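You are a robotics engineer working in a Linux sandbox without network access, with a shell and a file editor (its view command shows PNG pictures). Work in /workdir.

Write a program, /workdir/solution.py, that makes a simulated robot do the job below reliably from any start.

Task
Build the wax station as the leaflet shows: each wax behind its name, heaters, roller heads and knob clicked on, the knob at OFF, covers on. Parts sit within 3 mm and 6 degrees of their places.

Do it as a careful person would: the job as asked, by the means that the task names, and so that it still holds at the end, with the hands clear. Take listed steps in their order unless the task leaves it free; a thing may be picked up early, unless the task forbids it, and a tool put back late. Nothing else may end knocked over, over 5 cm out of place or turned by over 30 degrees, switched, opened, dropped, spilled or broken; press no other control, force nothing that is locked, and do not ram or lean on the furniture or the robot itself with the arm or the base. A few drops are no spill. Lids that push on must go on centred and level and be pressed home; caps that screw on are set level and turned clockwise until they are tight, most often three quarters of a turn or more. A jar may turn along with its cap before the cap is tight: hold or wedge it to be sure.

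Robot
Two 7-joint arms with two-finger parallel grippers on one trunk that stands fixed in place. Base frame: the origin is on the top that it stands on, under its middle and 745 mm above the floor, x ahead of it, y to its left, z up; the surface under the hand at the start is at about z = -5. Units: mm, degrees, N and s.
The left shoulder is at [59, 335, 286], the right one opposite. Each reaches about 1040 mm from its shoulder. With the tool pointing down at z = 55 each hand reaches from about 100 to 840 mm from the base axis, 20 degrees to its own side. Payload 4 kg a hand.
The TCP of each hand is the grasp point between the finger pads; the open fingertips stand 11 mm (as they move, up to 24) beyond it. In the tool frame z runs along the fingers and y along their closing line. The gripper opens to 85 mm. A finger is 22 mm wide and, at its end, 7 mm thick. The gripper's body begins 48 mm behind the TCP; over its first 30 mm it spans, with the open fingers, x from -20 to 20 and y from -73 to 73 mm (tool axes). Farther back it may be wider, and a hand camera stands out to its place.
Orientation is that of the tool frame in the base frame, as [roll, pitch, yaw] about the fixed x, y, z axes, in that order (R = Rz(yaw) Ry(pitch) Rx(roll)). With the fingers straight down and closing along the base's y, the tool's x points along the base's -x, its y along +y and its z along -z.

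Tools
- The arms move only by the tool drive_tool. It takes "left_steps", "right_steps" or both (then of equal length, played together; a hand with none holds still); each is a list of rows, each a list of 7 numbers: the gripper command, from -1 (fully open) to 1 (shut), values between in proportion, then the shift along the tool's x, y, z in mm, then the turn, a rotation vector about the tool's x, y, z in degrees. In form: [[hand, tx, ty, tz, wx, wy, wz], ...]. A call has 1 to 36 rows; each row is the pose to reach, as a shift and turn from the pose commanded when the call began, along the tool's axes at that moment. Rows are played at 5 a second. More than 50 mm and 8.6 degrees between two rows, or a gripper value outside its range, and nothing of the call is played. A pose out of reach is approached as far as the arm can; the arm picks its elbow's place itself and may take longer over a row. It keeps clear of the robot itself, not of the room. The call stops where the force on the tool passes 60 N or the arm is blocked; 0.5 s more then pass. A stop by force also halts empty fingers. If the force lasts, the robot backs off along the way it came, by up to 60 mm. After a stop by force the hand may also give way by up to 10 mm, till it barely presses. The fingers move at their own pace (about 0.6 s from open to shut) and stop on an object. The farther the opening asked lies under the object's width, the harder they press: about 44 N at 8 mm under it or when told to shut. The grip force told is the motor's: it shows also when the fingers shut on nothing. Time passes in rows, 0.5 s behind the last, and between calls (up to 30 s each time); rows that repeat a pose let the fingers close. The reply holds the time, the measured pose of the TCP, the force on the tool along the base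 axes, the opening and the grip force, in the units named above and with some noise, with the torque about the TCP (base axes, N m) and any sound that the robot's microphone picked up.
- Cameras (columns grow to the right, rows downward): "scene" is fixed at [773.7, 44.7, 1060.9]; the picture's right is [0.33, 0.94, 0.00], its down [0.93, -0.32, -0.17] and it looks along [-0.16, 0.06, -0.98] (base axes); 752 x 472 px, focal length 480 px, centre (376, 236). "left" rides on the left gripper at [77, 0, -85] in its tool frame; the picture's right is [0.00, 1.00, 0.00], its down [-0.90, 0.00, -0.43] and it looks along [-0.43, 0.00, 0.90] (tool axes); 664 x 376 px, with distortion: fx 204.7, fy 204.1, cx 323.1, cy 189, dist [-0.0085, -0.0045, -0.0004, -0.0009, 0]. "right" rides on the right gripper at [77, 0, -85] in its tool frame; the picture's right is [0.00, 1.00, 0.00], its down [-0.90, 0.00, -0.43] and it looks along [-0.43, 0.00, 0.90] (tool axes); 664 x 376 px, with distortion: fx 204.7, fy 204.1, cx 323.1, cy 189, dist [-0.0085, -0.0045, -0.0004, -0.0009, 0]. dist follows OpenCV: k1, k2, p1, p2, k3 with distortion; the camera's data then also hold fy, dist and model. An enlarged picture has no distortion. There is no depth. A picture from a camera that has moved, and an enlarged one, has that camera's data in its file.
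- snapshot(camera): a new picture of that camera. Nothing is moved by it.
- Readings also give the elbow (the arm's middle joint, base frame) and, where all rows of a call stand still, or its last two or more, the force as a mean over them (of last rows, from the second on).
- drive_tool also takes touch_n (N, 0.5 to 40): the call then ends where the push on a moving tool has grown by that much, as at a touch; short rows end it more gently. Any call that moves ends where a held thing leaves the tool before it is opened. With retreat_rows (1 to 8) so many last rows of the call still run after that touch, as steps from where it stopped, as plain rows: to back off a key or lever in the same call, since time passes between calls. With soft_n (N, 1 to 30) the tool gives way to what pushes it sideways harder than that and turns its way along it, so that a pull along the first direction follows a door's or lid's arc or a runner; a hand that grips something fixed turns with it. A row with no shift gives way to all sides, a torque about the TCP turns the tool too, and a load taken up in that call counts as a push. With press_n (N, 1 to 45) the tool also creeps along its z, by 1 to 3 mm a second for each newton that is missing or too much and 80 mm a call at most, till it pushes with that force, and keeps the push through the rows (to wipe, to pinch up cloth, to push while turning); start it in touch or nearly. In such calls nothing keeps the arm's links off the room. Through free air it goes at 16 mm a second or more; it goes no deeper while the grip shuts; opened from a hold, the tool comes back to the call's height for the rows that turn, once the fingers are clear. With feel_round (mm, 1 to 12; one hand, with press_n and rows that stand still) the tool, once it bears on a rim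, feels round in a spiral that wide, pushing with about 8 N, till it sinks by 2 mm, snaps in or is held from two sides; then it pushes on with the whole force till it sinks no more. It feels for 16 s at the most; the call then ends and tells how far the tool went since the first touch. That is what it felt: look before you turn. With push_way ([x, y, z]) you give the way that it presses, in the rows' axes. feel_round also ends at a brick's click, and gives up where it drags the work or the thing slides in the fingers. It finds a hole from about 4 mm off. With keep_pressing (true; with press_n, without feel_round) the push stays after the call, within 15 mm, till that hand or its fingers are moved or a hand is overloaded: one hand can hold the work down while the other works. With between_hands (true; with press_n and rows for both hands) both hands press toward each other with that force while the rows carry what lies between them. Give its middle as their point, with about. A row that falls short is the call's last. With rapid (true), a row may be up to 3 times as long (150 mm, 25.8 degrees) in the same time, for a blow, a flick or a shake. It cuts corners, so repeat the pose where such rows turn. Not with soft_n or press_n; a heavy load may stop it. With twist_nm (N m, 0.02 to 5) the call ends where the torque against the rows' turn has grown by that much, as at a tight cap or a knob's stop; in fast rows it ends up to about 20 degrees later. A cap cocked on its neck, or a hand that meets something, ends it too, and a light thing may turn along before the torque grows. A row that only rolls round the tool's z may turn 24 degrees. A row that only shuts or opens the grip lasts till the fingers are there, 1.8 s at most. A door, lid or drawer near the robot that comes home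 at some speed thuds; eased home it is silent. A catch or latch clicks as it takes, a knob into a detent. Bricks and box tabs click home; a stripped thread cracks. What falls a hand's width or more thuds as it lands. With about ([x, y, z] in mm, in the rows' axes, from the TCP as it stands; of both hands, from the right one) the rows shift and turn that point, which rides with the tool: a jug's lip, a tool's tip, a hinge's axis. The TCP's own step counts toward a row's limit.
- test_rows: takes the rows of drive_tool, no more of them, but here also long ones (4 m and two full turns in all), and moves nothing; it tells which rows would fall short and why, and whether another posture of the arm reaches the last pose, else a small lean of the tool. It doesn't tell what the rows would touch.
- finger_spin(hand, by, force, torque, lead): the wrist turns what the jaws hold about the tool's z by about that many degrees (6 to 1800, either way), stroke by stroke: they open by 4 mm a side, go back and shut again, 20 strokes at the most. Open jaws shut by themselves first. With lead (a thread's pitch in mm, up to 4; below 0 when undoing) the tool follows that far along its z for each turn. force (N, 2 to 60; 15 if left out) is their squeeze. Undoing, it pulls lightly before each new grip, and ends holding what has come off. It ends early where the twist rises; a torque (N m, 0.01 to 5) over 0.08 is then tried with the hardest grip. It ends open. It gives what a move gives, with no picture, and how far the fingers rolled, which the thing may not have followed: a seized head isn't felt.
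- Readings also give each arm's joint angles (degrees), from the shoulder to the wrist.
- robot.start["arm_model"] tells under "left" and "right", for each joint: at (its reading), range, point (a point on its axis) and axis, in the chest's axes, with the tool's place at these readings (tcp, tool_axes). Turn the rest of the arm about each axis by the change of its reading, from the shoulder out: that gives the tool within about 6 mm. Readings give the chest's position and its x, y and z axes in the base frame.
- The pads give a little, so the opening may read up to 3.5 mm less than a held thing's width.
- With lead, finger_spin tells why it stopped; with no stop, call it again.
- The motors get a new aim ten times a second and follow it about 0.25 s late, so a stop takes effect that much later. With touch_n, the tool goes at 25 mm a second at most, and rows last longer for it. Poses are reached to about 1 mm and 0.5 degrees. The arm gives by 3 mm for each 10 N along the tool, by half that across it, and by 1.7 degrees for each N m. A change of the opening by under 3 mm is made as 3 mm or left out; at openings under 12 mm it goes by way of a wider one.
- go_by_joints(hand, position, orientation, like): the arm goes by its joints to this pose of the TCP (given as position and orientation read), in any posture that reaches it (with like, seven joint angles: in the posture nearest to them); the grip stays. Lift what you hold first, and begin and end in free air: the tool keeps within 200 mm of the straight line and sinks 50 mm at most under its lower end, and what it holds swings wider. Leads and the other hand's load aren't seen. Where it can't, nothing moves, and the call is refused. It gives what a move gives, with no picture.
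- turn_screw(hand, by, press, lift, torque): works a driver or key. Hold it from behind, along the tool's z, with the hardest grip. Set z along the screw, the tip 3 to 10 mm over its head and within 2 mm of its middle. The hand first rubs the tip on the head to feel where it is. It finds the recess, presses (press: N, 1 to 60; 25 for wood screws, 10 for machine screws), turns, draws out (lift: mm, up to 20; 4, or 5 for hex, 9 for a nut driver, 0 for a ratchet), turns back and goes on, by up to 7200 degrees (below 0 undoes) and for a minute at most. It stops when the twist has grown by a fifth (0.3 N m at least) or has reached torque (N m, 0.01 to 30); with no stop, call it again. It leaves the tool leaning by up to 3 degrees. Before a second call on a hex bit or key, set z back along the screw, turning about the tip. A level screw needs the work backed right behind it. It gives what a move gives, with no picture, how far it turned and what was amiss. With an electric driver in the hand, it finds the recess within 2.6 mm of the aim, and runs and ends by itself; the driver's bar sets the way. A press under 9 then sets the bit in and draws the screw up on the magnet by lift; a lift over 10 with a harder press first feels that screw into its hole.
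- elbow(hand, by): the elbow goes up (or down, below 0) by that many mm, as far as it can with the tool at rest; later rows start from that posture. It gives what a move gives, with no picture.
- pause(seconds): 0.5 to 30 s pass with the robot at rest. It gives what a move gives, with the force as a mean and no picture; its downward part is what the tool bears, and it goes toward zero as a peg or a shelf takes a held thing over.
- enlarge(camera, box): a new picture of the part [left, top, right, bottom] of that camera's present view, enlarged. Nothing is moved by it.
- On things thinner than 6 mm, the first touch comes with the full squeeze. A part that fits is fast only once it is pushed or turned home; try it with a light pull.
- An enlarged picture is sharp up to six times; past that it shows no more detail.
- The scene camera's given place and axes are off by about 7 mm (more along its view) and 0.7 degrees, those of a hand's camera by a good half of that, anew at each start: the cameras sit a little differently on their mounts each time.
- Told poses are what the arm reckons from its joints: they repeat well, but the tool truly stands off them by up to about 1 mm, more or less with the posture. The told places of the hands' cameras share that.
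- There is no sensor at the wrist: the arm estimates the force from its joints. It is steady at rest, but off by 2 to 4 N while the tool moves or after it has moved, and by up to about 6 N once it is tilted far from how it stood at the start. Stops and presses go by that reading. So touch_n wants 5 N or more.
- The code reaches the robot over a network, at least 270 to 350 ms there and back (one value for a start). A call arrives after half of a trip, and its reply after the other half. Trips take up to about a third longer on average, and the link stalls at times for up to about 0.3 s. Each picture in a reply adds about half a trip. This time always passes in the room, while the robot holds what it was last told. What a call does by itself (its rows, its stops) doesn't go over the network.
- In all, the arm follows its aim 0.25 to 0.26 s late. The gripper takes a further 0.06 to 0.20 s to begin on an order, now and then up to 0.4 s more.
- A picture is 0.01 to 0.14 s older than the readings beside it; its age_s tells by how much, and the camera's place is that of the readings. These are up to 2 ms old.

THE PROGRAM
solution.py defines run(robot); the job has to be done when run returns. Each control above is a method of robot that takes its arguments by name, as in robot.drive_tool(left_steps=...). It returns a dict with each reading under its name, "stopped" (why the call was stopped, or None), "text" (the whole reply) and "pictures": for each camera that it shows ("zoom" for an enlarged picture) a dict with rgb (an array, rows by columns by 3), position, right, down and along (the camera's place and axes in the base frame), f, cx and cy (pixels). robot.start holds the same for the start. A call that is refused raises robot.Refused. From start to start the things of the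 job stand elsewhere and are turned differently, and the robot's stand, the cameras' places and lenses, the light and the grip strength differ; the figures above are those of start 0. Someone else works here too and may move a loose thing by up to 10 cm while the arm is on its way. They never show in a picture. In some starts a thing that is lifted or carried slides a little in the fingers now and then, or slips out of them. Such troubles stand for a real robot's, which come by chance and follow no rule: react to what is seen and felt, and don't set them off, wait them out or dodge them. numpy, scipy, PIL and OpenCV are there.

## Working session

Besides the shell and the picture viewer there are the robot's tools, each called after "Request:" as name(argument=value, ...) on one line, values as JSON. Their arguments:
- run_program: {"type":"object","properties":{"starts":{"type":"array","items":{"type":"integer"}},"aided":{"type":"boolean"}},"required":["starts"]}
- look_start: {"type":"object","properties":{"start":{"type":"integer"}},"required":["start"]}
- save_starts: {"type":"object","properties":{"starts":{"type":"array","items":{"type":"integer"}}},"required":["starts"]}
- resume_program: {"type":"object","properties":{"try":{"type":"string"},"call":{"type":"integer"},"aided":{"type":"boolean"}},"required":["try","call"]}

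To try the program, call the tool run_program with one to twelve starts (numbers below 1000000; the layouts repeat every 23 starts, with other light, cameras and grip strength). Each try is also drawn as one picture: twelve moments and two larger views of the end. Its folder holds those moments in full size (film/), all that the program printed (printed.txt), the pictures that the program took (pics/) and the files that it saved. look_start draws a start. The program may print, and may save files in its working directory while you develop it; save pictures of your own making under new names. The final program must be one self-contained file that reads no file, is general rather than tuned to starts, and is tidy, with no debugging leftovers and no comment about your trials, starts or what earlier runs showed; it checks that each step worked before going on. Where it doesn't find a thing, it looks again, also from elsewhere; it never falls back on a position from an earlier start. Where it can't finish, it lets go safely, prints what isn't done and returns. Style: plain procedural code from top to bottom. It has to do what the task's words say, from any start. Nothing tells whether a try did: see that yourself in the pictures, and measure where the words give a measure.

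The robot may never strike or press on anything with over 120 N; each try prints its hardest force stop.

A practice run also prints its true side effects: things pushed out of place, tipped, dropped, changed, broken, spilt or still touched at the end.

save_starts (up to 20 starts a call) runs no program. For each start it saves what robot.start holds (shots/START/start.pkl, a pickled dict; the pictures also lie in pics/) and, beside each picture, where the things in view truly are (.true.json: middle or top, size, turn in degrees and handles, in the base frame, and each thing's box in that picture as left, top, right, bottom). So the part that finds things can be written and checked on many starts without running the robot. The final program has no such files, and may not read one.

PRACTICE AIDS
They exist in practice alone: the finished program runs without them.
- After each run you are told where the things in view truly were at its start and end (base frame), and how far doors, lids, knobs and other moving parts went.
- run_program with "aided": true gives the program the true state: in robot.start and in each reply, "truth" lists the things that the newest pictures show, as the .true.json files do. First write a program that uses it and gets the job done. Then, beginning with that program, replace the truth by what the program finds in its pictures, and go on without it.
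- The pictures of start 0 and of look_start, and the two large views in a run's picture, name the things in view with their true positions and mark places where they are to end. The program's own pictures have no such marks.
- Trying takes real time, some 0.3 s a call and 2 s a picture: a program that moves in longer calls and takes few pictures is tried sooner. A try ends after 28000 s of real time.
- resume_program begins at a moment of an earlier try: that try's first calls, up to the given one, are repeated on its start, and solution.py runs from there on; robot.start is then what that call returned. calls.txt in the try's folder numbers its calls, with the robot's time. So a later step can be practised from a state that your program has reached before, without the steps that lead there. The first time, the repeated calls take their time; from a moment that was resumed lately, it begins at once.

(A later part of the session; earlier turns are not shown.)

```bash
cd /workdir && cat src/80_grasps.py src/85_steps.py
```

```text
# ----------------------------------------------------------------------------------------------
# Choosing a hand and a grasp, and a spot to stand a part on when it cannot be fitted as it lies.
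# ----------------------------------------------------------------------------------------------

GRIP_HEIGHTS = dict(knob=(10,), heater=(64, 46), wax=(94, 74, 55), head=(9,), cover=(44, 31))
BITES = dict(knob=(14.5, 18, 12), heater=(30, 24, 18), wax=(28, 23, 19, 15), head=(20, 18, 16, 14), cover=(28, 22, 17))
HOVER = 70.0
MOST_LEAN, MOST_FITTING_LEAN = 62.0, 32.0


@functools.lru_cache(None)
def grasps(kind):
    """Tool poses in the part's frame. The bite is how far the fingers reach over the part."""
    length, width, height = SIZES[kind]
    result = []
    for yaw, pitch, level, (rank, bite) in itertools.product(
            range(0, 360, 30 if kind == "knob" else 90), sorted({*range(-180, 180, 15), -22, 22, -8, 8}),
            GRIP_HEIGHTS[kind], enumerate(BITES[kind])):
        span, beside = (length, width) if yaw % 180 else (width, length)
        back = unit(pitch, 0)
        surface = min(beside / 2 / (abs(back[0]) + 1e-9), (height - level if back[2] > 0 else level) / (abs(back[2]) + 1e-9))
        pose = (shift(0, 0, level) @ turn([0, 0, yaw]) @ turn([0, pitch, 0]) @ FINGERS_DOWN
                @ shift(0, 0, bite - surface - fingertip(span)))
        if (pitch % 180 or level == GRIP_HEIGHTS[kind][0]) and least_gap(placed(pose, hand_boxes(span)[2:]), BOXES[kind]) > 1:
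            result.append(dict(pose=pose, span=span, bite=bite, cost=7 * rank + 25 * (span > width)))
    return result


def reach_cost(hand, tool, rise, most_lean):
    """The cost of coming to this tool pose along the fingers and of rising from it."""
    lean = angle_between(tool[:3, 2], -Z)
    if lean > most_lean:
        return np.inf
    spare = min(posture(hand, pose)[0] for pose in (tool, tool @ shift(0, 0, -HOVER), shift(0, 0, rise) @ tool))
    return 0.3 * lean + 0.01 * lean ** 2 + 1.5 * max(0, 22 - spare) if spare > 5 else np.inf


def finger_room(tool, span, fixed, ground):
    """The cost of crowding round this tool pose, and the widest handy opening that fits there."""
    if least_gap(placed(tool, hand_boxes(span)), ground) > 1.4 and least_gap(placed(tool, hand_boxes(span)[4:]), ground) > 6:
        for play in (10, 7, 4.5, 3):
            opening = min(span + 2 * play, FULL_OPENING)
            swept = joined([placed(tool @ shift(0, 0, -back), hand_boxes(opening)) for back in (0, 20, 45, HOVER)]
                           + [placed(shift(0, 0, up) @ tool, hand_boxes(span)) for up in (0, 25)])
            gap = least_gap(swept, fixed)
            if gap > play / 3 + 0.5:
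                return 3 * (10 - play) + 2 * max(0, 8 - gap), opening
            if gap < -play:
                break
    return np.inf, None


def surroundings(job, hand, part):
    """The boxes that the hand keeps well off, and those of the ground, which it may come close to."""
    ground = joined([job["room"]["table"], job["room"]["mat"]])
    fixed = obstacles(job, hand, part)
    return fixed[fixed[:, 3, 0] < 300], ground


def is_pinned(job, part):
    """Whether something lies over the part."""
    return any(least_gap(part_boxes(part, shift(0, 0, up) @ part["pose"]), screens(job, part)) < -4 for up in (12, 30, 60))


def pick_options(part, pose):
    """Hands and grasps that reach the part at this pose, with their costs."""
    options = []
    for hand in HANDS:
        stretch = 0.03 * norm((pose[:3, 3] - SHOULDERS[hand])[:2])
        for grasp in grasps(part["kind"]) if stretch < 30 else []:
            cost = grasp["cost"] + stretch + reach_cost(hand, pose @ grasp["pose"], 50, MOST_LEAN)
            if cost < np.inf:
                options.append(dict(cost=cost, hand=hand, grasp=grasp, start=pose))
    return options


def cheapest(job, part, plans, further_cost=lambda plan: 0):
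    """The cheapest of the plans that leaves the fingers room at both of its ends."""
    around = {hand: surroundings(job, hand, part) for hand in HANDS}
    best, known = dict(cost=np.inf), {}
    for plan in sorted(plans, key=lambda one: one["cost"]):
        if plan["cost"] + 6 >= best["cost"]:
            break
        cost, openings = plan["cost"], []
        for pose in (plan["start"], plan["goal"]):
            key = plan["hand"], id(plan["grasp"]), id(pose)
            if key not in known and cost < best["cost"] and pose is not None:
                known[key] = finger_room(pose @ plan["grasp"]["pose"], plan["grasp"]["span"], *around[plan["hand"]])
            crowding, opening = known.get(key, (0, None))
            cost += crowding
            openings.append(opening)
        if cost < best["cost"] and (cost := cost + further_cost(plan)) < best["cost"]:
            best = dict(plan, cost=cost, part=part, openings=openings)
    return best if best["cost"] < np.inf else None


def plan_fitting(job, part, pose, seat):
    """The best way to take the part from this pose straight to its seat, if there is one."""
    goals = [seat_pose(seat) @ turn([0, 0, yaw]) for yaw in ((0,) if part["kind"] == "knob" else (0, 180))]
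    rise = ENTRIES[part["kind"]] + 35
    return cheapest(job, part, [
        dict(option, goal=goal,
             cost=option["cost"] + 1.5 * reach_cost(option["hand"], goal @ option["grasp"]["pose"], rise, MOST_FITTING_LEAN))
        for option in pick_options(part, pose) for goal in goals])


def free_places(job, part, ups, near):
    """Poses in which the part would rest on the mat with room round it, with their costs."""
    spots = carry(job["table"], grid((350, 100, 0), (25, 25, 1)) + MAT_HEIGHT * Z)
    others = screens(job, part)
    room = gaps(others, joined([box(spot - (30, 30, 0), spot + (30, 30, 100)) for spot in spots]))
    costs = 0.05 * norm(spots - near, axis=1) + np.maximum(0, 30 - room)
    places = []
    for _ in range(9):
        spot, cost = spots[costs.argmin()], costs.min()
        costs[norm(spots - spot, axis=1) < 70] = np.inf
        for up, yaw in itertools.product(ups, range(0, 360, 30)):
            lying = turn([0, 0, yaw]) @ turn(swing_onto(up, Z)) @ shift(0, 0, -SIZES[part["kind"]][2] / 2)
            lift = -carry(lying, SHAPES[part["kind"]]["edges"][0])[:, 2].min()
            pose = job["table"] @ shift(carry(inv(job["table"]), spot) + lift * Z) @ lying
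            overhang = np.abs(carry(inv(job["table"]), corners(part_boxes(part, pose))))[:, :2] - (388, 138)
            if overhang.max() < 0 and least_gap(part_boxes(part, pose), others) > 12:
                places.append((cost, pose))
    return places


def plan_standing(job, part, options, ups, further_cost):
    """The best way to set the part down on the mat with one of these sides up."""
    around = {hand: surroundings(job, hand, part) for hand in HANDS}
    plans, verdicts = [], {}
    for up in ups:
        suited = [one for one in options if angle_between(one["grasp"]["pose"][:3, 2], -up) < MOST_LEAN]
        roomy = (one for one in sorted(suited, key=lambda one: one["cost"]) if one["start"] is None or finger_room(
            one["start"] @ one["grasp"]["pose"], one["grasp"]["span"], *around[one["hand"]])[1])
        for option, (cost, goal) in itertools.product(itertools.islice(roomy, 40), free_places(job, part, [up], part["pose"][:3, 3])):
            cost += option["cost"] + reach_cost(option["hand"], goal @ option["grasp"]["pose"], 60, MOST_LEAN)
            plans.append(dict(option, goal=goal, cost=cost))

    def verdict(plan):
        if id(plan["goal"]) not in verdicts:
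            verdicts[id(plan["goal"])] = further_cost(plan["goal"])
        return verdicts[id(plan["goal"])]

    return cheapest(job, part, plans, verdict)


def plan_upright(job, part, seat):
    """Standing the part up where it can then be fitted from."""
    return plan_standing(job, part, pick_options(part, part["pose"]), [Z],
                         lambda pose: 0 if plan_fitting(job, part, pose, seat) else np.inf)


def plan_lying(job, part):
    """Laying the part down where it can then be stood up from."""
    def further_cost(pose):
        for one in pick_options(part, pose):
            if one["cost"] < 105 and angle_between(one["grasp"]["pose"][:3, 2], -Z) < 46:
                if finger_room(pose @ one["grasp"]["pose"], one["grasp"]["span"], *surroundings(job, one["hand"], part))[0] < 8:
                    return 0
        return np.inf

    sides = [unit(90, azimuth) for azimuth in range(0, 360, 90)]
    return plan_standing(job, part, pick_options(part, part["pose"]), sides, further_cost)


# ----------------------------------------------------------------------------------------------
# Picking up, setting down and fitting.
# ----------------------------------------------------------------------------------------------

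ENTRIES = dict(knob=10.0, heater=12.0, wax=79.0, head=8.0, cover=49.0)
CLICKING = ("knob", "heater", "head")
PRESS_OPENINGS = dict(knob=0, heater=24, head=0)


def seat_pose(seat):
    return seat["on"]["part"]["pose"] @ seat["offset"]


def held_boxes(job, hand):
    held = job["held"][hand]
    return part_boxes(held["part"], tool_of(job, hand) @ held["in_tool"]) if held else NO_BOXES


def glance(job, hand, point, field=0.5):
    return look(job, hand, point, field * norm(point - carry(tool_of(job, hand), CAMERA_MOUNT[:3, 3])))


def check_neighbours(job, view):
    """Marks as lost the loose parts that the view should show but does not."""
    for part in job["parts"]:
        if part["state"] == "loose" and part["doubted"] < 2:
            shape, blockers = SHAPES[part["kind"]], screens(job, part)
            _, _, _, scale, length = outline_in(view, shape, part["pose"], blockers)
            if length.sum() > 1.5 * sum(SIZES[part["kind"]]) and scale.min() > 0.7:
                pose, share = fit([view], shape, part["pose"], (2, 2, 2, 1, 1, 1), 3, blockers)
                if share < 0.4 or norm(middle_of(part, pose) - middle_of(part)) > 6:
                    DEBUG("neighbour", part["name"], share, middle_of(part, pose) - middle_of(part))
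                    part.update(state="lost", doubted=part["doubted"] + 1)


def check_part(job, views, part):
    """Measures a loose part from close by; it is lost if it is no longer about there."""
    blockers, shape = screens(job, part), SHAPES[part["kind"]]
    standing = tilt_of(part["pose"]) < 1.5
    spread = (4, 4, 0.7, 0.01, 0.01, 4) if standing else (4, 4, 1, 1.5, 1.5, 3)
    pose, share = fit(views, shape, part["pose"], spread, 3, blockers, axes=job["table"])
    if standing and part["kind"] == "knob":
        pose, share = upright(job, views, part, pose, blockers)
    share = min(share, fit(views[-1:], shape, pose, (0.3,) * 6, 0.7, blockers)[1])
    DEBUG("check", part["name"], step_between(part["pose"], pose), share)
    if share < 0.5:
        part["state"] = "lost"
        raise RuntimeError(f"the {part['name']} is not where it was")
    part["pose"] = pose


def check_hold(job, hand, view):
    """Measures how the part sits in the fingers, allowing for its having slid between them."""
    held, tool = job["held"][hand], tool_of(job, hand)
    shape, expected = SHAPES[held["part"]["kind"]], tool @ held["in_tool"]
    pose, share = fit([view], shape, expected, (0.7, 0.6, 0.5, 0.3, 0.7, 0.4), 2, axes=tool, slack=0.05)
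    moves = (grid((12, 0, 14), (1.5, 1, 2)) + 6 * Z) @ tool[:3, :3].T
    slides = []
    for pitch in range(-30, 31, 2):
        pivoted = tool @ shift(8 * Z) @ turn(pitch * Y) @ shift(-8 * Z) @ held["in_tool"]
        scores = edge_scores([view], shape, pivoted, moves, 1.0)
        slides.append((scores.max(), shift(moves[scores.argmax()]) @ pivoted))
    slid, slid_share = max((fit([view], shape, guess, (4, 0.6, 4, 0.3, 4, 0.4), 2, axes=tool, slack=0.05)
                            for guess in [pose, *ranked(slides)[:3]]), key=lambda result: result[1])
    DEBUG("hold", held["part"]["name"], step_between(expected, pose), share, step_between(expected, slid), slid_share)
    if max(share, slid_share) < 0.4:
        raise RuntimeError(f"the {held['part']['name']} does not sit squarely in the fingers")
    held["in_tool"] = inv(tool) @ (slid if slid_share > share + 0.06 else pose)


def move_dock(job, pose):
    change = pose @ inv(job["dock"]["pose"])
    for part in job["parts"]:
        if part["state"] == "set":
            part["pose"] = change @ part["pose"]


def check_dock(job, views, blockers=NO_BOXES):
    """Measures the dock again, and seeks it if it was moved."""
    dock, shape = job["dock"], SHAPES["dock"]
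    blockers = joined([blockers, screens(job, dock)])
    pose, share = fit(views, shape, dock["pose"], (2, 2, 1, 0.02, 0.02, 0.5), 3, blockers, slack=0.05)
    DEBUG("dock", step_between(dock["pose"], pose), share)
    if share < 0.6:
        views = [*views, look(job, "scene", dock["pose"][:3, 3], 260)]
        pose = search(views, shape, dock["pose"], (120, 120, 0), 40, 5, held_boxes(job, "left"))[0]
        pose, share = fit(views, shape, pose, (5, 5, 1, 0.02, 0.02, 2), 4, placed(pose @ inv(dock["pose"]), blockers))
        if share < 0.5:
            raise RuntimeError("the dock is not where it was")
    move_dock(job, pose)


def check_seat(job, hand, view, seat):
    """Measures the dock and the part that offers the seat."""
    check_dock(job, [view], held_boxes(job, hand))
    under = seat["on"]["part"]
    if under is not job["dock"]:
        blockers = joined([held_boxes(job, hand), screens(job, under)])
        pose, share = fit([view], SHAPES[under["kind"]], under["pose"], (0.7, 0.7, 0.3, 0.1, 0.1, 0.7), 1.5, blockers, slack=0.05)
        DEBUG("seat", under["name"], step_between(under["pose"], pose), share)
        if share > 0.6:
            under["pose"] = pose


def pick_up(job, plan):
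    hand, part, grasp = plan["hand"], plan["part"], plan["grasp"]
    job["opening"][hand] = plan["openings"][0]
    travel(job, hand, part["pose"] @ grasp["pose"] @ shift(0, 0, -HOVER))
    planned, already_lost = part["pose"], len(lost_parts(job))
    views = [glance(job, hand, middle_of(part), 0.8)]
    check_part(job, views, part)
    check_neighbours(job, views[0])
    if len(lost_parts(job)) > already_lost or norm(middle_of(part) - middle_of(part, planned)) > 5:
        raise RuntimeError("something was moved")
    glide(job, hand, part["pose"] @ grasp["pose"] @ shift(0, 0, -grasp["bite"] - 12))
    views.append(glance(job, hand, middle_of(part)))
    check_part(job, views, part)
    tool = part["pose"] @ grasp["pose"]
    if feel_along(job, hand, [tool @ shift(0, 0, -grasp["bite"] - 6), tool]) and not is_at(job, hand, tool, 3.5):
        part["state"] = "lost"
        raise RuntimeError(f"the fingers met something at the {part['name']}")
    set_opening(job, hand, grasp["span"] - 18)
    if not -6 < opening_of(job, hand) - grasp["span"] < 3:
        set_opening(job, hand, plan["openings"][0])
        part["state"] = "lost"
        raise RuntimeError(f"the fingers missed the {part['name']}")
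    seen = inv(tool_of(job, hand)) @ part["pose"]
    job["held"][hand] = dict(part=part, grasp=grasp, in_tool=shift((seen @ grasp["pose"])[:3, 3] * (1, 0, 1)) @ inv(grasp["pose"]))
    part["state"] = "held"
    if feel_along(job, hand, [shift(0, 0, 12) @ job["aim"][hand]], 10):
        let_go(job, hand, plan["openings"][0], "lost")
        raise RuntimeError(f"the {part['name']} does not come up")


def ease_off(job, hand):
    """Takes back the push that a press or a touch has left."""
    for _ in range(3):
        if norm(force_on(job, hand)) > 9:
            glide(job, hand, shift(force_on(job, hand) * GIVE_PER_NEWTON * 0.9) @ job["aim"][hand], 0.3)


def let_go(job, hand, opening, state):
    held = job["held"][hand]
    ease_off(job, hand)
    held["part"].update(state=state, pose=tool_of(job, hand) @ held["in_tool"])
    job["held"][hand] = None
    set_opening(job, hand, opening)


def withdraw(job, hand, distance=HOVER):
    glide(job, hand, job["aim"][hand] @ shift(0, 0, -distance))


def tool_for(job, hand, pose, height):
    """The tool pose that holds the part so high over that pose."""
    return shift(job["table"][:3, 2] * height) @ pose @ inv(job["held"][hand]["in_tool"])


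def set_down(job, plan):
    hand, part, goal = plan["hand"], plan["part"], plan["goal"]
    travel(job, hand, tool_for(job, hand, goal, 25))
    check_hold(job, hand, glance(job, hand, middle_of(part, goal) + 25 * Z))
    if not feel_along(job, hand, [tool_for(job, hand, goal, height) for height in (14, -9)], 6):
        raise RuntimeError(f"the {part['name']} met no ground")
    let_go(job, hand, plan["openings"][1], "loose")
    part["pose"] = goal
    withdraw(job, hand)
    check_part(job, [glance(job, hand, middle_of(part))], part)


def height_over(job, hand, goal):
    return (inv(goal) @ tool_of(job, hand) @ job["held"][hand]["in_tool"])[2, 3]


def press(job, hand, force, rows=4, **options):
    down = (-job["table"][:3, 2] @ job["aim"][hand][:3, :3]).round(4).tolist()
    drive(job, hand, [job["aim"][hand]] * rows, press_n=force, push_way=down, **options)


def line_up(job, hand, seat, twist):
    """Brings the held part to just over its seat, measuring both in the same pictures."""
    part = job["held"][hand]["part"]
    entry = ENTRIES[part["kind"]]
    for attempt in range(4):
        mouth = carry(seat_pose(seat), entry * Z)
        view = glance(job, hand, (mouth + middle_of(part, tool_of(job, hand) @ job["held"][hand]["in_tool"])) / 2, 0.6)
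        check_hold(job, hand, view)
        check_seat(job, hand, view, seat)
        tool = tool_for(job, hand, seat_pose(seat) @ twist, entry + 7)
        if attempt and is_at(job, hand, tool, 3):
            break
        glide(job, hand, tool, 0.3)


def lower_in(job, hand, seat, twist):
    """Lowers the held part onto its seat. Tells whether it got there."""
    entry, goal = ENTRIES[job["held"][hand]["part"]["kind"]], seat_pose(seat) @ twist
    feel_along(job, hand, [tool_for(job, hand, goal, height) for height in (entry + 4, -OVERSHOOT)])
    DEBUG("touch", height_over(job, hand, goal))
    if height_over(job, hand, goal) > SEATED:
        press(job, hand, 12, 2, feel_round=3)
        DEBUG("felt", step_between(goal, tool_of(job, hand) @ job["held"][hand]["in_tool"]))
    return height_over(job, hand, goal) < SEATED


def press_home(job, hand, part, clicks):
    """Pushes on the part's top with the fingertips till it clicks."""
    opening, top = PRESS_OPENINGS[part["kind"]], SIZES[part["kind"]][2]
    stances = [(one, part["pose"] @ tool_at((0, 0, top + fingertip(opening)), yaw)) for one in HANDS for yaw in (0, 180)]
    hand, tool = min(stances, key=lambda stance: reach_cost(*stance, 30, 5) + 60 * (stance[0] != hand)
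                     + 0.1 * norm(step_between(job["aim"][stance[0]], stance[1])[3:]))
    job["opening"][hand] = opening
    travel(job, hand, tool @ shift(0, 0, -18))
    feel_along(job, hand, [tool @ shift(0, 0, 5)])
    DEBUG("top touch", step_between(tool, tool_of(job, hand)))
    for force in (30, 45):
        if job["clicks"] == clicks:
            press(job, hand, force, 5)
            DEBUG("top press", force, step_between(tool, tool_of(job, hand)), job["clicks"] - clicks)
    if job["clicks"] == clicks:
        glide(job, hand, job["aim"][hand] @ shift(0, 0, 3.5), 0.05, touch_n=10)
    ease_off(job, hand)
    withdraw(job, hand, 45)
    return hand


def sits_right(job, views, seat, part):
    """Whether the views show the part on its seat."""
    goal = seat_pose(seat)
    pose, share = fit(views, SHAPES[part["kind"]], goal, (2, 2, 1.5, 1, 1, 4), 2.5, screens(job, part), slack=0.05)
    miss = step_between(goal @ shift(SIZES[part["kind"]][2] * Z), pose @ shift(SIZES[part["kind"]][2] * Z))
    DEBUG("sits", part["name"], miss, share)
    return share > 0.45 and norm(miss[:3]) < 3 and norm(miss[3:]) < 6


def fit_on(job, plan, seat):
    hand, part, kind = plan["hand"], plan["part"], plan["part"]["kind"]
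    twist = turn([0, 0, 180 * (plan["goal"][:3, 0] @ seat_pose(seat)[:3, 0] < 0)])
    travel(job, hand, tool_for(job, hand, seat_pose(seat) @ twist, ENTRIES[kind] + 30))
    clicks = job["clicks"]
    for _ in range(3):
        line_up(job, hand, seat, twist)
        if lower_in(job, hand, seat, twist) or job["clicks"] > clicks:
            break
        glide(job, hand, tool_for(job, hand, seat_pose(seat) @ twist, ENTRIES[kind] + 20), 0.3)
    else:
        raise RuntimeError(f"the {part['name']} does not go onto its seat")
    if job["clicks"] == clicks:
        press(job, hand, 22 if kind in CLICKING else 12)
        DEBUG("pressed", height_over(job, hand, seat_pose(seat)), job["clicks"] - clicks)
    let_go(job, hand, plan["openings"][1], "loose")
    part["pose"] = seat_pose(seat)
    withdraw(job, hand, plan["grasp"]["bite"] + 30)
    if kind in CLICKING and job["clicks"] == clicks:
        hand = press_home(job, hand, part, clicks)
    seen = sits_right(job, [glance(job, hand, carry(part["pose"], SIZES[kind][2] * 0.8 * Z))], seat, part)
    if not (job["clicks"] > clicks if kind in CLICKING else seen):
        part["state"] = "lost"
        raise RuntimeError(f"the {part['name']} is not home")
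    part["state"], seat["part"] = "set", part
```

```bash
cd /workdir && cat src/90_run.py src/30_models.py src/70_room.py dev/trace.py dev/build.sh dev/kin.py
```

```text
# ----------------------------------------------------------------------------------------------
# The job.
# ----------------------------------------------------------------------------------------------

ZONES = ((-295, 0), (0, 0), (350, -50), (320, 170))
SURVEY_STANCES = ((-25, 12, 24, 400), (0, 5, 0, 400), (25, 12, -24, 400))
CLOSE_STANCES = ((-60, 5, 26, 300), (-20, 32, 0, 300), (20, -12, 0, 300), (60, 5, -26, 300))
TRIES_PER_SEAT = 9


def new_job(robot):
    names = [f"{wax} wax" for wax in WAXES] + ["heater"] * 4 + ["cover"] * 4 + ["roller head"] * 4 + ["knob"]
    return dict(robot=robot, reading=robot.start, clicks=0,
                aim={hand: tool_pose(robot.start, hand) for hand in HANDS},
                opening=dict.fromkeys(HANDS, FULL_OPENING), held=dict.fromkeys(HANDS),
                correction=dict.fromkeys(("scene", *HANDS), np.eye(4)),
                room=dict(unseen=box((-500, -1500, -50), (1500, 1500, 260))),
                parts=[dict(name=name, kind=name.split()[-1], state="lost", pose=np.eye(4), doubted=0) for name in names])


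def new_seats(dock):
    """The seats in the leaflet's order. Each lies at an offset from the part on an earlier one."""
    def seat(name, place, on, *offset):
        return dict(name=name, place=place, on=on, offset=shift(*offset), part=None)

    heaters = [seat("heater", wax, dict(part=dock), x, 0, 0) for wax, x in zip(WAXES, POCKETS)]
    waxes = [seat(f"{heater['place']} wax", heater["place"], heater, 0, 0, 6) for heater in heaters]
    heads = [seat("roller head", wax["place"], wax, 0, 0, 105) for wax in waxes]
    covers = [seat("cover", heater["place"], heater, 0, 0, 85) for heater in heaters]
    return [[seat("knob", "off", dict(part=dock), *SHAFT, 0)], heaters[::-1], waxes, heads[::-1], covers]


def overview(job):
    body = joined([robot_boxes(job["reading"], hand) for hand in HANDS])
    return make_view(call(job, "snapshot", camera="scene")["pictures"]["scene"], job["correction"]["scene"], body)


def get_bearings(job):
    """Finds the dock and the room, and trues all three cameras."""
    clear_the_view(job)
    whole = overview(job)
    pose, score = find_dock(whole)
    if score < 0.6:
        raise RuntimeError("the dock is not to be seen")
    job["dock"]["pose"] = pose
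    job["parts"].append(job["dock"])
    map_room(job, [whole])
    job["room"].update(unseen=box((-500, -1500, -50), (1500, 1500, 125)), leaflet=placed(np.eye(4), job["room"]["leaflet"], 20))
    for hand, doubt in zip(HANDS, (20, 0.7)):
        views = look_round(job, hand, carry(job["dock"]["pose"], (18, -10, 0)), 150, TRUING_STANCES)
        if not true_camera(job, hand, views, doubt):
            raise RuntimeError(f"the {hand} camera does not show the dock")
    rest(job, HANDS[-1])
    true_camera(job, "scene", [look(job, "scene", job["dock"]["pose"][:3, 3], 170)], 0.01)
    map_room(job, [overview(job)])


def survey(job, thorough):
    """Looks over the whole top from several sides for the parts whose places are not known."""
    zones = [carry(job["table"], (x, y, MAT_HEIGHT)) for x, y in ZONES]
    for hand in HANDS:
        rest(job, hand)
    views = [overview(job)] + [look(job, "scene", zone, 200) for zone in zones]
    for zone in sorted(zones, key=nearer_hand, reverse=True):
        views += look_round(job, nearer_hand(zone), zone, 190, CLOSE_STANCES if thorough else SURVEY_STANCES)
    map_room(job, views)
    area = carry(job["table"], grid((520, 300, 0), (4, 4, 1)) + (100, 100, 0))
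    find_parts(job, views[1:], area, False)
    if thorough:
        find_parts(job, views[1:], area, True)


def seek(job):
    """Finds the lost parts again: round their last places first, then everywhere."""
    for part in lost_parts(job):
        if part["state"] == "lost" and part["pose"][:3, 3].any():
            last = carry(job["table"], np.clip(carry(inv(job["table"]), middle_of(part)), (-400, -150, 20), (520, 330, 20)))
            views = look_round(job, nearer_hand(last), last, 150, CLOSE_STANCES) + [look(job, "scene", last, 200)]
            check_dock(job, views)
            for view in views:
                check_neighbours(job, view)
            for thorough in (False, True):
                find_parts(job, views, last + grid((170, 170, 0), (4, 4, 1)), thorough)
    for thorough in (False, True):
        if lost_parts(job):
            survey(job, thorough)


def work_on(job, seats):
    """Fits one part on one of these seats or, if none lies ready, moves one so that it does."""
    pairs = [(part, next(seat for seat in seats if seat["name"] == part["name"])) for part in job["parts"]
             if part["state"] == "loose" and any(seat["name"] == part["name"] for seat in seats) and not is_pinned(job, part)]
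    direct = [(plan, seat) for part, seat in pairs if (plan := plan_fitting(job, part, part["pose"], seat))]
    if direct:
        plan, seat = min(direct, key=lambda one: one[0]["cost"])
        DEBUG("PLAN fit", plan["part"]["name"], seat["place"], plan["hand"], plan["cost"], plan["openings"], plan["grasp"]["bite"], turn_of(plan["grasp"]["pose"] @ FINGERS_DOWN))
        pick_up(job, plan)
        fit_on(job, plan, seat)
        return
    plans = itertools.chain((plan_upright(job, part, seat) for part, seat in pairs), (plan_lying(job, part) for part, _ in pairs))
    plan = next(filter(None, plans), None)
    if plan is None:
        raise RuntimeError(f"no {seats[0]['name']} can be taken")
    DEBUG("PLAN move", plan["part"]["name"], plan["hand"], plan["cost"], plan["openings"], plan["grasp"]["bite"], turn_of(plan["grasp"]["pose"] @ FINGERS_DOWN), step_between(job["dock"]["pose"], plan["goal"]))
    pick_up(job, plan)
    set_down(job, plan)


def recover(job):
    """Backs the hands off whatever they touch and sets down what they hold."""
    for hand in HANDS:
        ease_off(job, hand)
        held = job["held"][hand]
        if held:
            option = dict(cost=0, hand=hand, start=None, grasp=dict(held["grasp"], pose=inv(held["in_tool"])))
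            plan = plan_standing(job, held["part"], [option], [Z, X, Y, -X, -Y], lambda pose: 0)
            if plan:
                set_down(job, plan)
        elif least_gap(placed(tool_of(job, hand), moving_boxes(job, hand)), obstacles(job, hand)) < TRAVEL_GAP:
            withdraw(job, hand, 45)


def fill(job, seats):
    for _ in range(TRIES_PER_SEAT + 2 * len(seats)):
        empty = [seat for seat in seats if seat["part"] is None and seat["on"]["part"] is not None]
        if not empty:
            return
        try:
            recover(job)
            seek(job)
            work_on(job, empty)
        except RuntimeError as trouble:
            print(f"Trying again, as {trouble}.")


def run(robot):
    job = new_job(robot)
    job["dock"] = dict(name="dock", kind="dock", state="set", pose=None)
    steps = job["steps"] = new_seats(job["dock"])
    try:
        get_bearings(job)
        survey(job, False)
        del job["room"]["unseen"]
        for seats in steps:
            fill(job, seats)
        recover(job)
        for hand in HANDS:
            rest(job, hand)
    except RuntimeError as trouble:
        print(f"Stopped, as {trouble}.")
    missing = [f"{seat['name']} at {seat['place'].upper()}" for seats in steps for seat in seats if seat["part"] is None]
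    print("Not done: " + ", ".join(missing) + "." if missing else "The wax station is built.")
# ----------------------------------------------------------------------------------------------
# The kit. A part's frame is at the middle of its foot, x along its length, z up. The dock's frame
# is on its plate amid the four pockets, x toward the knob, y toward the word OFF.
# ----------------------------------------------------------------------------------------------

WAXES = ("honey", "rose", "aloe", "azure")
POCKETS = (-114.0, -38.0, 38.0, 114.0)
SHAFT = (166.0, -8.0)
LABEL_Y = -39.0
DOCK_HEIGHT = 20.0
MAT_HEIGHT = 8.0
SIZES = dict(knob=(30, 30, 19), heater=(64, 38, 85), wax=(50, 24, 113), head=(49, 23, 23), cover=(58, 32, 62))
COLOURS = dict(honey=(38, 12, 0.55), rose=(350, 16, 0.22), aloe=(102, 25, 0.3), azure=(215, 25, 0.25),
               purple=(320, 28, 0.12), teal=(178, 16, 0.3))  # hue, its range, least saturation
LEAFLET_LEAN = turn([-29.3, 0, 0])

ROLLER = [np.c_[np.full(13, x), r * np.cos(np.linspace(0, np.pi, 13)), 18 + r * np.sin(np.linspace(0, np.pi, 13))]
          for x, r in ((-21.3, 4), (-20.3, 5), (20.3, 5), (21.3, 4))]
SHAPES = dict(
    dock=make_shape(
        [block(360, 90, 4, -18, 0, 4, 4, 18, -10)],
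        [(ring(65, 39, 0, 12, x), Z) for x in POCKETS]
        + [(ring(56, 18, 0, 0.4, x, LABEL_Y), Z) for x in POCKETS]
        + [(disc(4, 0.3, x + side, 0, 3), Z) for x in POCKETS for side in (-8, 8)]
        + [(ring(4.1, 2.1, 0, 10, *SHAFT), Z)],
        [block(74, 48, 0, -1, 12, x=x) for x in POCKETS]),
    knob=make_shape([[disc(30, 0), disc(30, 4)], [disc(25.2, 4), disc(24.1, 19)]],
                    [(ring(2, 9.7, 0, 19.2, 0, 5.6), Z)]),
    heater=make_shape([block(64, 38, 6, 0, 85, 2.2, 1.4)],
                      [(ring(51.1, 25.1, 0, 85), Z)] + on_both_faces(40, 6, 63, 38.4) + on_both_faces(6, 6, 27, 38.4)),
    wax=make_shape([block(50, 24, 4, 0, 105, 3), block(34, 13, 2, 105, 113, 0, 1.8)],
                   on_both_faces(38, 22, 90, 24.6) + on_both_faces(38, 26, 44, 24.6)),
    head=make_shape([[ring(49, 23, 4, 0), ring(49, 23, 4, 12), ring(47.2, 16, 3.2, 17)], ROLLER]),
    cover=make_shape([block(57.2, 31, 2.6, 0, 61.7)], [(ring(57.2, 31, 2.6, 61.7), Z)]),
    mat=make_shape([block(778, 278, 0, 0, MAT_HEIGHT)]),
    tray=make_shape([[ring(200, 274, 18, 0), ring(226, 296, 18, 102)]]),
    leaflet=make_shape([[carry(LEAFLET_LEAN, ring(420, 1, 0, z)) for z in (0, 299)]]))
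BOXES = dict(
    dock=joined([box((-162, -55, -DOCK_HEIGHT), (198, 35, 0)), box((-3, -2, 0), (3, 2, 10), shift(*SHAFT, 0))]
                + [box((-151, side * 19.5, 0), (151, side * 23.5, 12)) for side in (1, -1)]
                + [box((x + side * 32.5, -20, 0), (x + side * 37, 20, 12)) for x in POCKETS for side in (1, -1)]),
    knob=joined([box((-14.5, -6, 0), (14.5, 6, 19), turn([0, 0, yaw])) for yaw in (0, 45, 90, 135)]),
    heater=box((-32, -19, 0), (32, 19, 85)),
    wax=joined([box((-25, -12, 0), (25, 12, 105)), box((-17, -6.5, 105), (17, 6.5, 113))]),
    head=joined([box((-24.5, -11.5, 0), (24.5, 11.5, 15)), box((-23, -7, 15), (23, 7, 23))]),
    cover=box((-29, -16, 0), (29, 16, 62)),
    mat=box((-390, -140, -20), (390, 140, MAT_HEIGHT)),
    tray=joined([box((-110, -150, 0), (110, 150, 50)), box((-120, -162, 50), (120, 162, 106)),
                 box((-85, -110, 0), (85, 110, 135))]),
    leaflet=joined([box((-214, -4, 0), (214, 12, 303), LEAFLET_LEAN), box((-214, 30, 0), (214, 175, 30)),
                    box((-190, 100, 0), (190, 175, 170))]))


# ----------------------------------------------------------------------------------------------
# Finding the dock, truing the cameras on it, and finding what stands round it.
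# ----------------------------------------------------------------------------------------------

TRUING_STANCES = ((-95, 0, 0, 270), (-50, 10, 22, 380), (0, 32, 0, 290), (50, 10, -22, 380), (95, 0, 0, 270))


def find_dock(view):
    """The dock in an overview, sought round each blue patch that may be one of its labels."""
    _, _, sizes, middles = cv2.connectedComponentsWithStats(np.uint8(colour_distances(view, "azure") < 2))
    seeds = on_level(view, middles[1:][sizes[1:, cv2.CC_STAT_AREA] > 30], DOCK_HEIGHT)
    best = None, 0.0
    for seed, yaw in itertools.product(seeds[norm(seeds, axis=1) < 1000], range(0, 360, 3)):
        pose = shift(seed) @ turn([0, 0, yaw]) @ shift(0, -LABEL_Y, 0)
        moves = (grid((4, 4, 0), (4, 4, 1)) + np.outer(POCKETS, X)[:, None]).reshape(-1, 3) @ pose[:3, :3].T
        scores = edge_scores([view], SHAPES["dock"], pose, moves, 3, least=1200)
        if scores.max() > best[1]:
            best = shift(moves[scores.argmax()]) @ pose, scores.max()
    return best


def true_camera(job, camera, views, doubt):
    """Reckons from its views of the dock how the camera really sits, and where the dock is.

    Doubt is how far off, in mm, the dock's known place may be. Tells whether the views sufficed.
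    """
    dock, shape, seen = job["dock"], SHAPES["dock"], []
    for view in views:
        guess = search([view], shape, dock["pose"], (36, 36, 24), 3, 4)[0]
        guess = search([view], shape, guess, (5, 5, 9), 1.5, 1.5)[0]
        pose, share = fit([view], shape, guess, (4, 4, 6, 0.7, 0.7, 1), 2, slack=0.01)
        if share > 0.55:
            match = match_edges(view, shape, pose, 0.6, NO_BOXES)
            trusted = (np.abs(edge_misses(view, match, pose)) < 0.5) & (match["own"][:, 2] > 0)
            seen.append((view, match, np.sqrt(match["sure"] * match["length"] * trusted / 10) / 0.1))
    if len(seen) < (1 if camera == "scene" else 3):
        return False
    mount = (8, 8, 16, 0.7, 0.7, 0.7) if camera == "scene" else (4, 4, 7, 0.4, 0.4, 0.4)
    place = np.minimum(doubt * np.repeat((1, 0.1), 3), (20, 20, 20, 0.3, 0.3, 3))
    spreads = np.r_[place, mount, np.tile(np.repeat((0.25, 0.05), 3), len(seen))]

    def misses(steps):
        pose, rows = nudged(dock["pose"], steps[:6]), [steps / spreads]
        for (view, match, weight), jitter in zip(seen, steps[12:].reshape(-1, 6)):
            moved = dict(view, pose=nudged(nudged(view["told"], steps[6:12]), jitter))
            rows.append(edge_misses(moved, match, pose) * weight)
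        return np.concatenate(rows)

    steps = least_squares(misses, np.zeros(len(spreads)), x_scale=spreads).x
    dock["pose"] = nudged(dock["pose"], steps[:6])
    job["correction"][camera] = nudged(np.eye(4), steps[6:12])
    for view in views:
        view["pose"] = view["told"] @ job["correction"][camera]
    return True


def cloth_boxes(views, table):
    """The teal cloth as a mound of columns that rise from its outline."""
    cells = grid((800, 320, 0), (20, 20, 1))
    votes, voters = colour_votes(views, "teal", carry(table, cells + 10 * Z), 2)
    covered = np.uint8((votes > 0.7 * voters).reshape(81, 33))
    heights = np.minimum(24 * (cv2.distanceTransform(covered, cv2.DIST_L2, 3).ravel() - 1.5), 60)
    return joined([box(cell - (10, 10, 0), cell + (10, 10, height), table)
                   for cell, height in zip(cells, heights) if height > 0])


def map_room(job, views):
    """Places the table, the mat, the leaflet, the towel tray and the cloth."""
    ground = job["dock"]["pose"] @ shift(0, 0, -DOCK_HEIGHT - MAT_HEIGHT)
    table = job["table"] = search(views, SHAPES["mat"], ground, (130, 110, 0), 6, 6)[0]
    job["room"].update(table=box((-900, -400, -60), (900, 700, 0), table), mat=placed(table, BOXES["mat"]),
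                       cloth=cloth_boxes(views, table))
    for name, side, reach in (("leaflet", (0, 250, 0), (240, 110, 0)), ("tray", (-590, 0, 0), (100, 90, 0))):
        near = best_views(views, carry(table, np.add(side, 60 * Z)), 3, NO_BOXES) + views[:1]
        pose = search(near, SHAPES[name], table @ shift(side), reach, 20, 10)[0]
        job["room"][name] = placed(search(near, SHAPES[name], pose, (12, 12, 0), 3, 3)[0], BOXES[name])



# ---- development only ----
import pickle, time, os, traceback
np.set_printoptions(precision=2,suppress=True,linewidth=170)
VIEWS=[];TAG=['']
_look=look
def look(job,camera,point,radius):
    v=_look(job,camera,point,radius);v['n']=len(VIEWS);v['tag']=TAG[0];v['call']=NCALL[0]
    k={a:v[a] for a in('told','pose','f','centre','blockers','camera','tool','n','tag','call')}
    k['png']=cv2.imencode('.png',v['rgb'])[1];k['width']={h:opening_of(job,h) for h in HANDS}
    k['state']=pickle.dumps({a:job[a] for a in job if a not in('robot','reading','views')})
    VIEWS.append(k);return v
_call=call;NCALL=[0];CALLS=open('mycalls.txt','w')
def call(job,control,**kw):
    r=_call(job,control,**kw);NCALL[0]+=1
    h=kw.get('hand') or ('left' if 'left_steps' in kw else 'right' if 'right_steps' in kw else None)
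    if h and h+'_position' in r:
        ex={k:v for k,v in r.items() if not k.startswith(('left_','right_','chest','text','truth','pictures','time_s','stopped ')) and 'joints allow' not in k and v is not None}
        print(NCALL[0],r['time_s'],control,h,len(kw.get(h+'_steps',[])),{k:v for k,v in kw.items() if 'steps' not in k and k!='hand'},r[h+'_position'],r[h+'_orientation'],'F',r[h+'_wrist_force'],'w',r[h+'_width'],'j',np.round(r[h+'_joint angles']).astype(int).tolist(),ex or '',file=CALLS,flush=True)
    else: print(NCALL[0],control,kw if control!='test_rows' else '','view',len(VIEWS),file=CALLS,flush=True)
    return r
def dump(job):
    pickle.dump(dict(views=VIEWS,job={a:job[a] for a in job if a not in('robot','views')}),open('log.pkl','wb'))
DBG=open('debug.txt','w');T0=time.time();JOB=[None]
def DEBUG(*a):
    t=JOB[0]['reading']['time_s'] if JOB[0] else 0
    print(f'c{NCALL[0]} v{len(VIEWS)-1} t{t:.0f} r{time.time()-T0:.0f}',*[round(float(x),2) if isinstance(x,(float,np.floating)) else '['+' '.join('%.1f'%y for y in x.ravel())+']' if isinstance(x,np.ndarray) else x for x in a],file=DBG,flush=True)
_new_job=new_job
def new_job(robot):
    JOB[0]=_new_job(robot);return JOB[0]
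import builtins
TROUBLES=[0];MAXT=99
def print(*a,**k):
    builtins.print(*a,**k)
    if 'file' not in k and str(a[0]).strip():
        DEBUG('!!',*a);TROUBLES[0]+=1
        if TROUBLES[0]>MAXT: raise SystemError('too many troubles')
_run=run
def run(robot):
    try: _run(robot)
    except Exception: traceback.print_exc(file=DBG);DBG.flush();builtins.print('CRASH')
    finally: dump(JOB[0])
#!/bin/bash
cd /workdir; cat src/*.py "$@" > solution.py; python3 -m py_compile solution.py
def forward(model, joints):
    """The tool's pose and each joint's point and axis at these joint angles."""
    pose, points, axes = shift(0, 0, SHOULDERS["left"][2]), [], []
    for point, axis, change in zip(np.array(model["point"]), np.array(model["axis"]), joints - model["at"]):
        points.append(carry(pose, point))
        axes.append(pose[:3, :3] @ axis)
        pose = pose @ shift(point) @ turn(axis * change) @ shift(-point)
    tool = shift(model["tcp"])
    tool[:3, :3] = np.array(model["tool_axes"]).T
    return pose @ tool, np.array(points), np.array(axes)


def followed(model, joints, tool):
    """The joint angles after the least joint motion that brings the tool to this nearby pose."""
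    for _ in range(2):
        now, points, axes = forward(model, joints)
        slope = np.r_[np.cross(axes, now[:3, 3] - points).T / 300, axes.T]
        miss = np.r_[(tool - now)[:3, 3] / 300, np.radians(turn_of(tool @ inv(now)))]
        joints = joints + np.degrees(slope.T @ np.linalg.solve(slope @ slope.T + 1e-3 * np.eye(6), miss))
    return joints
```

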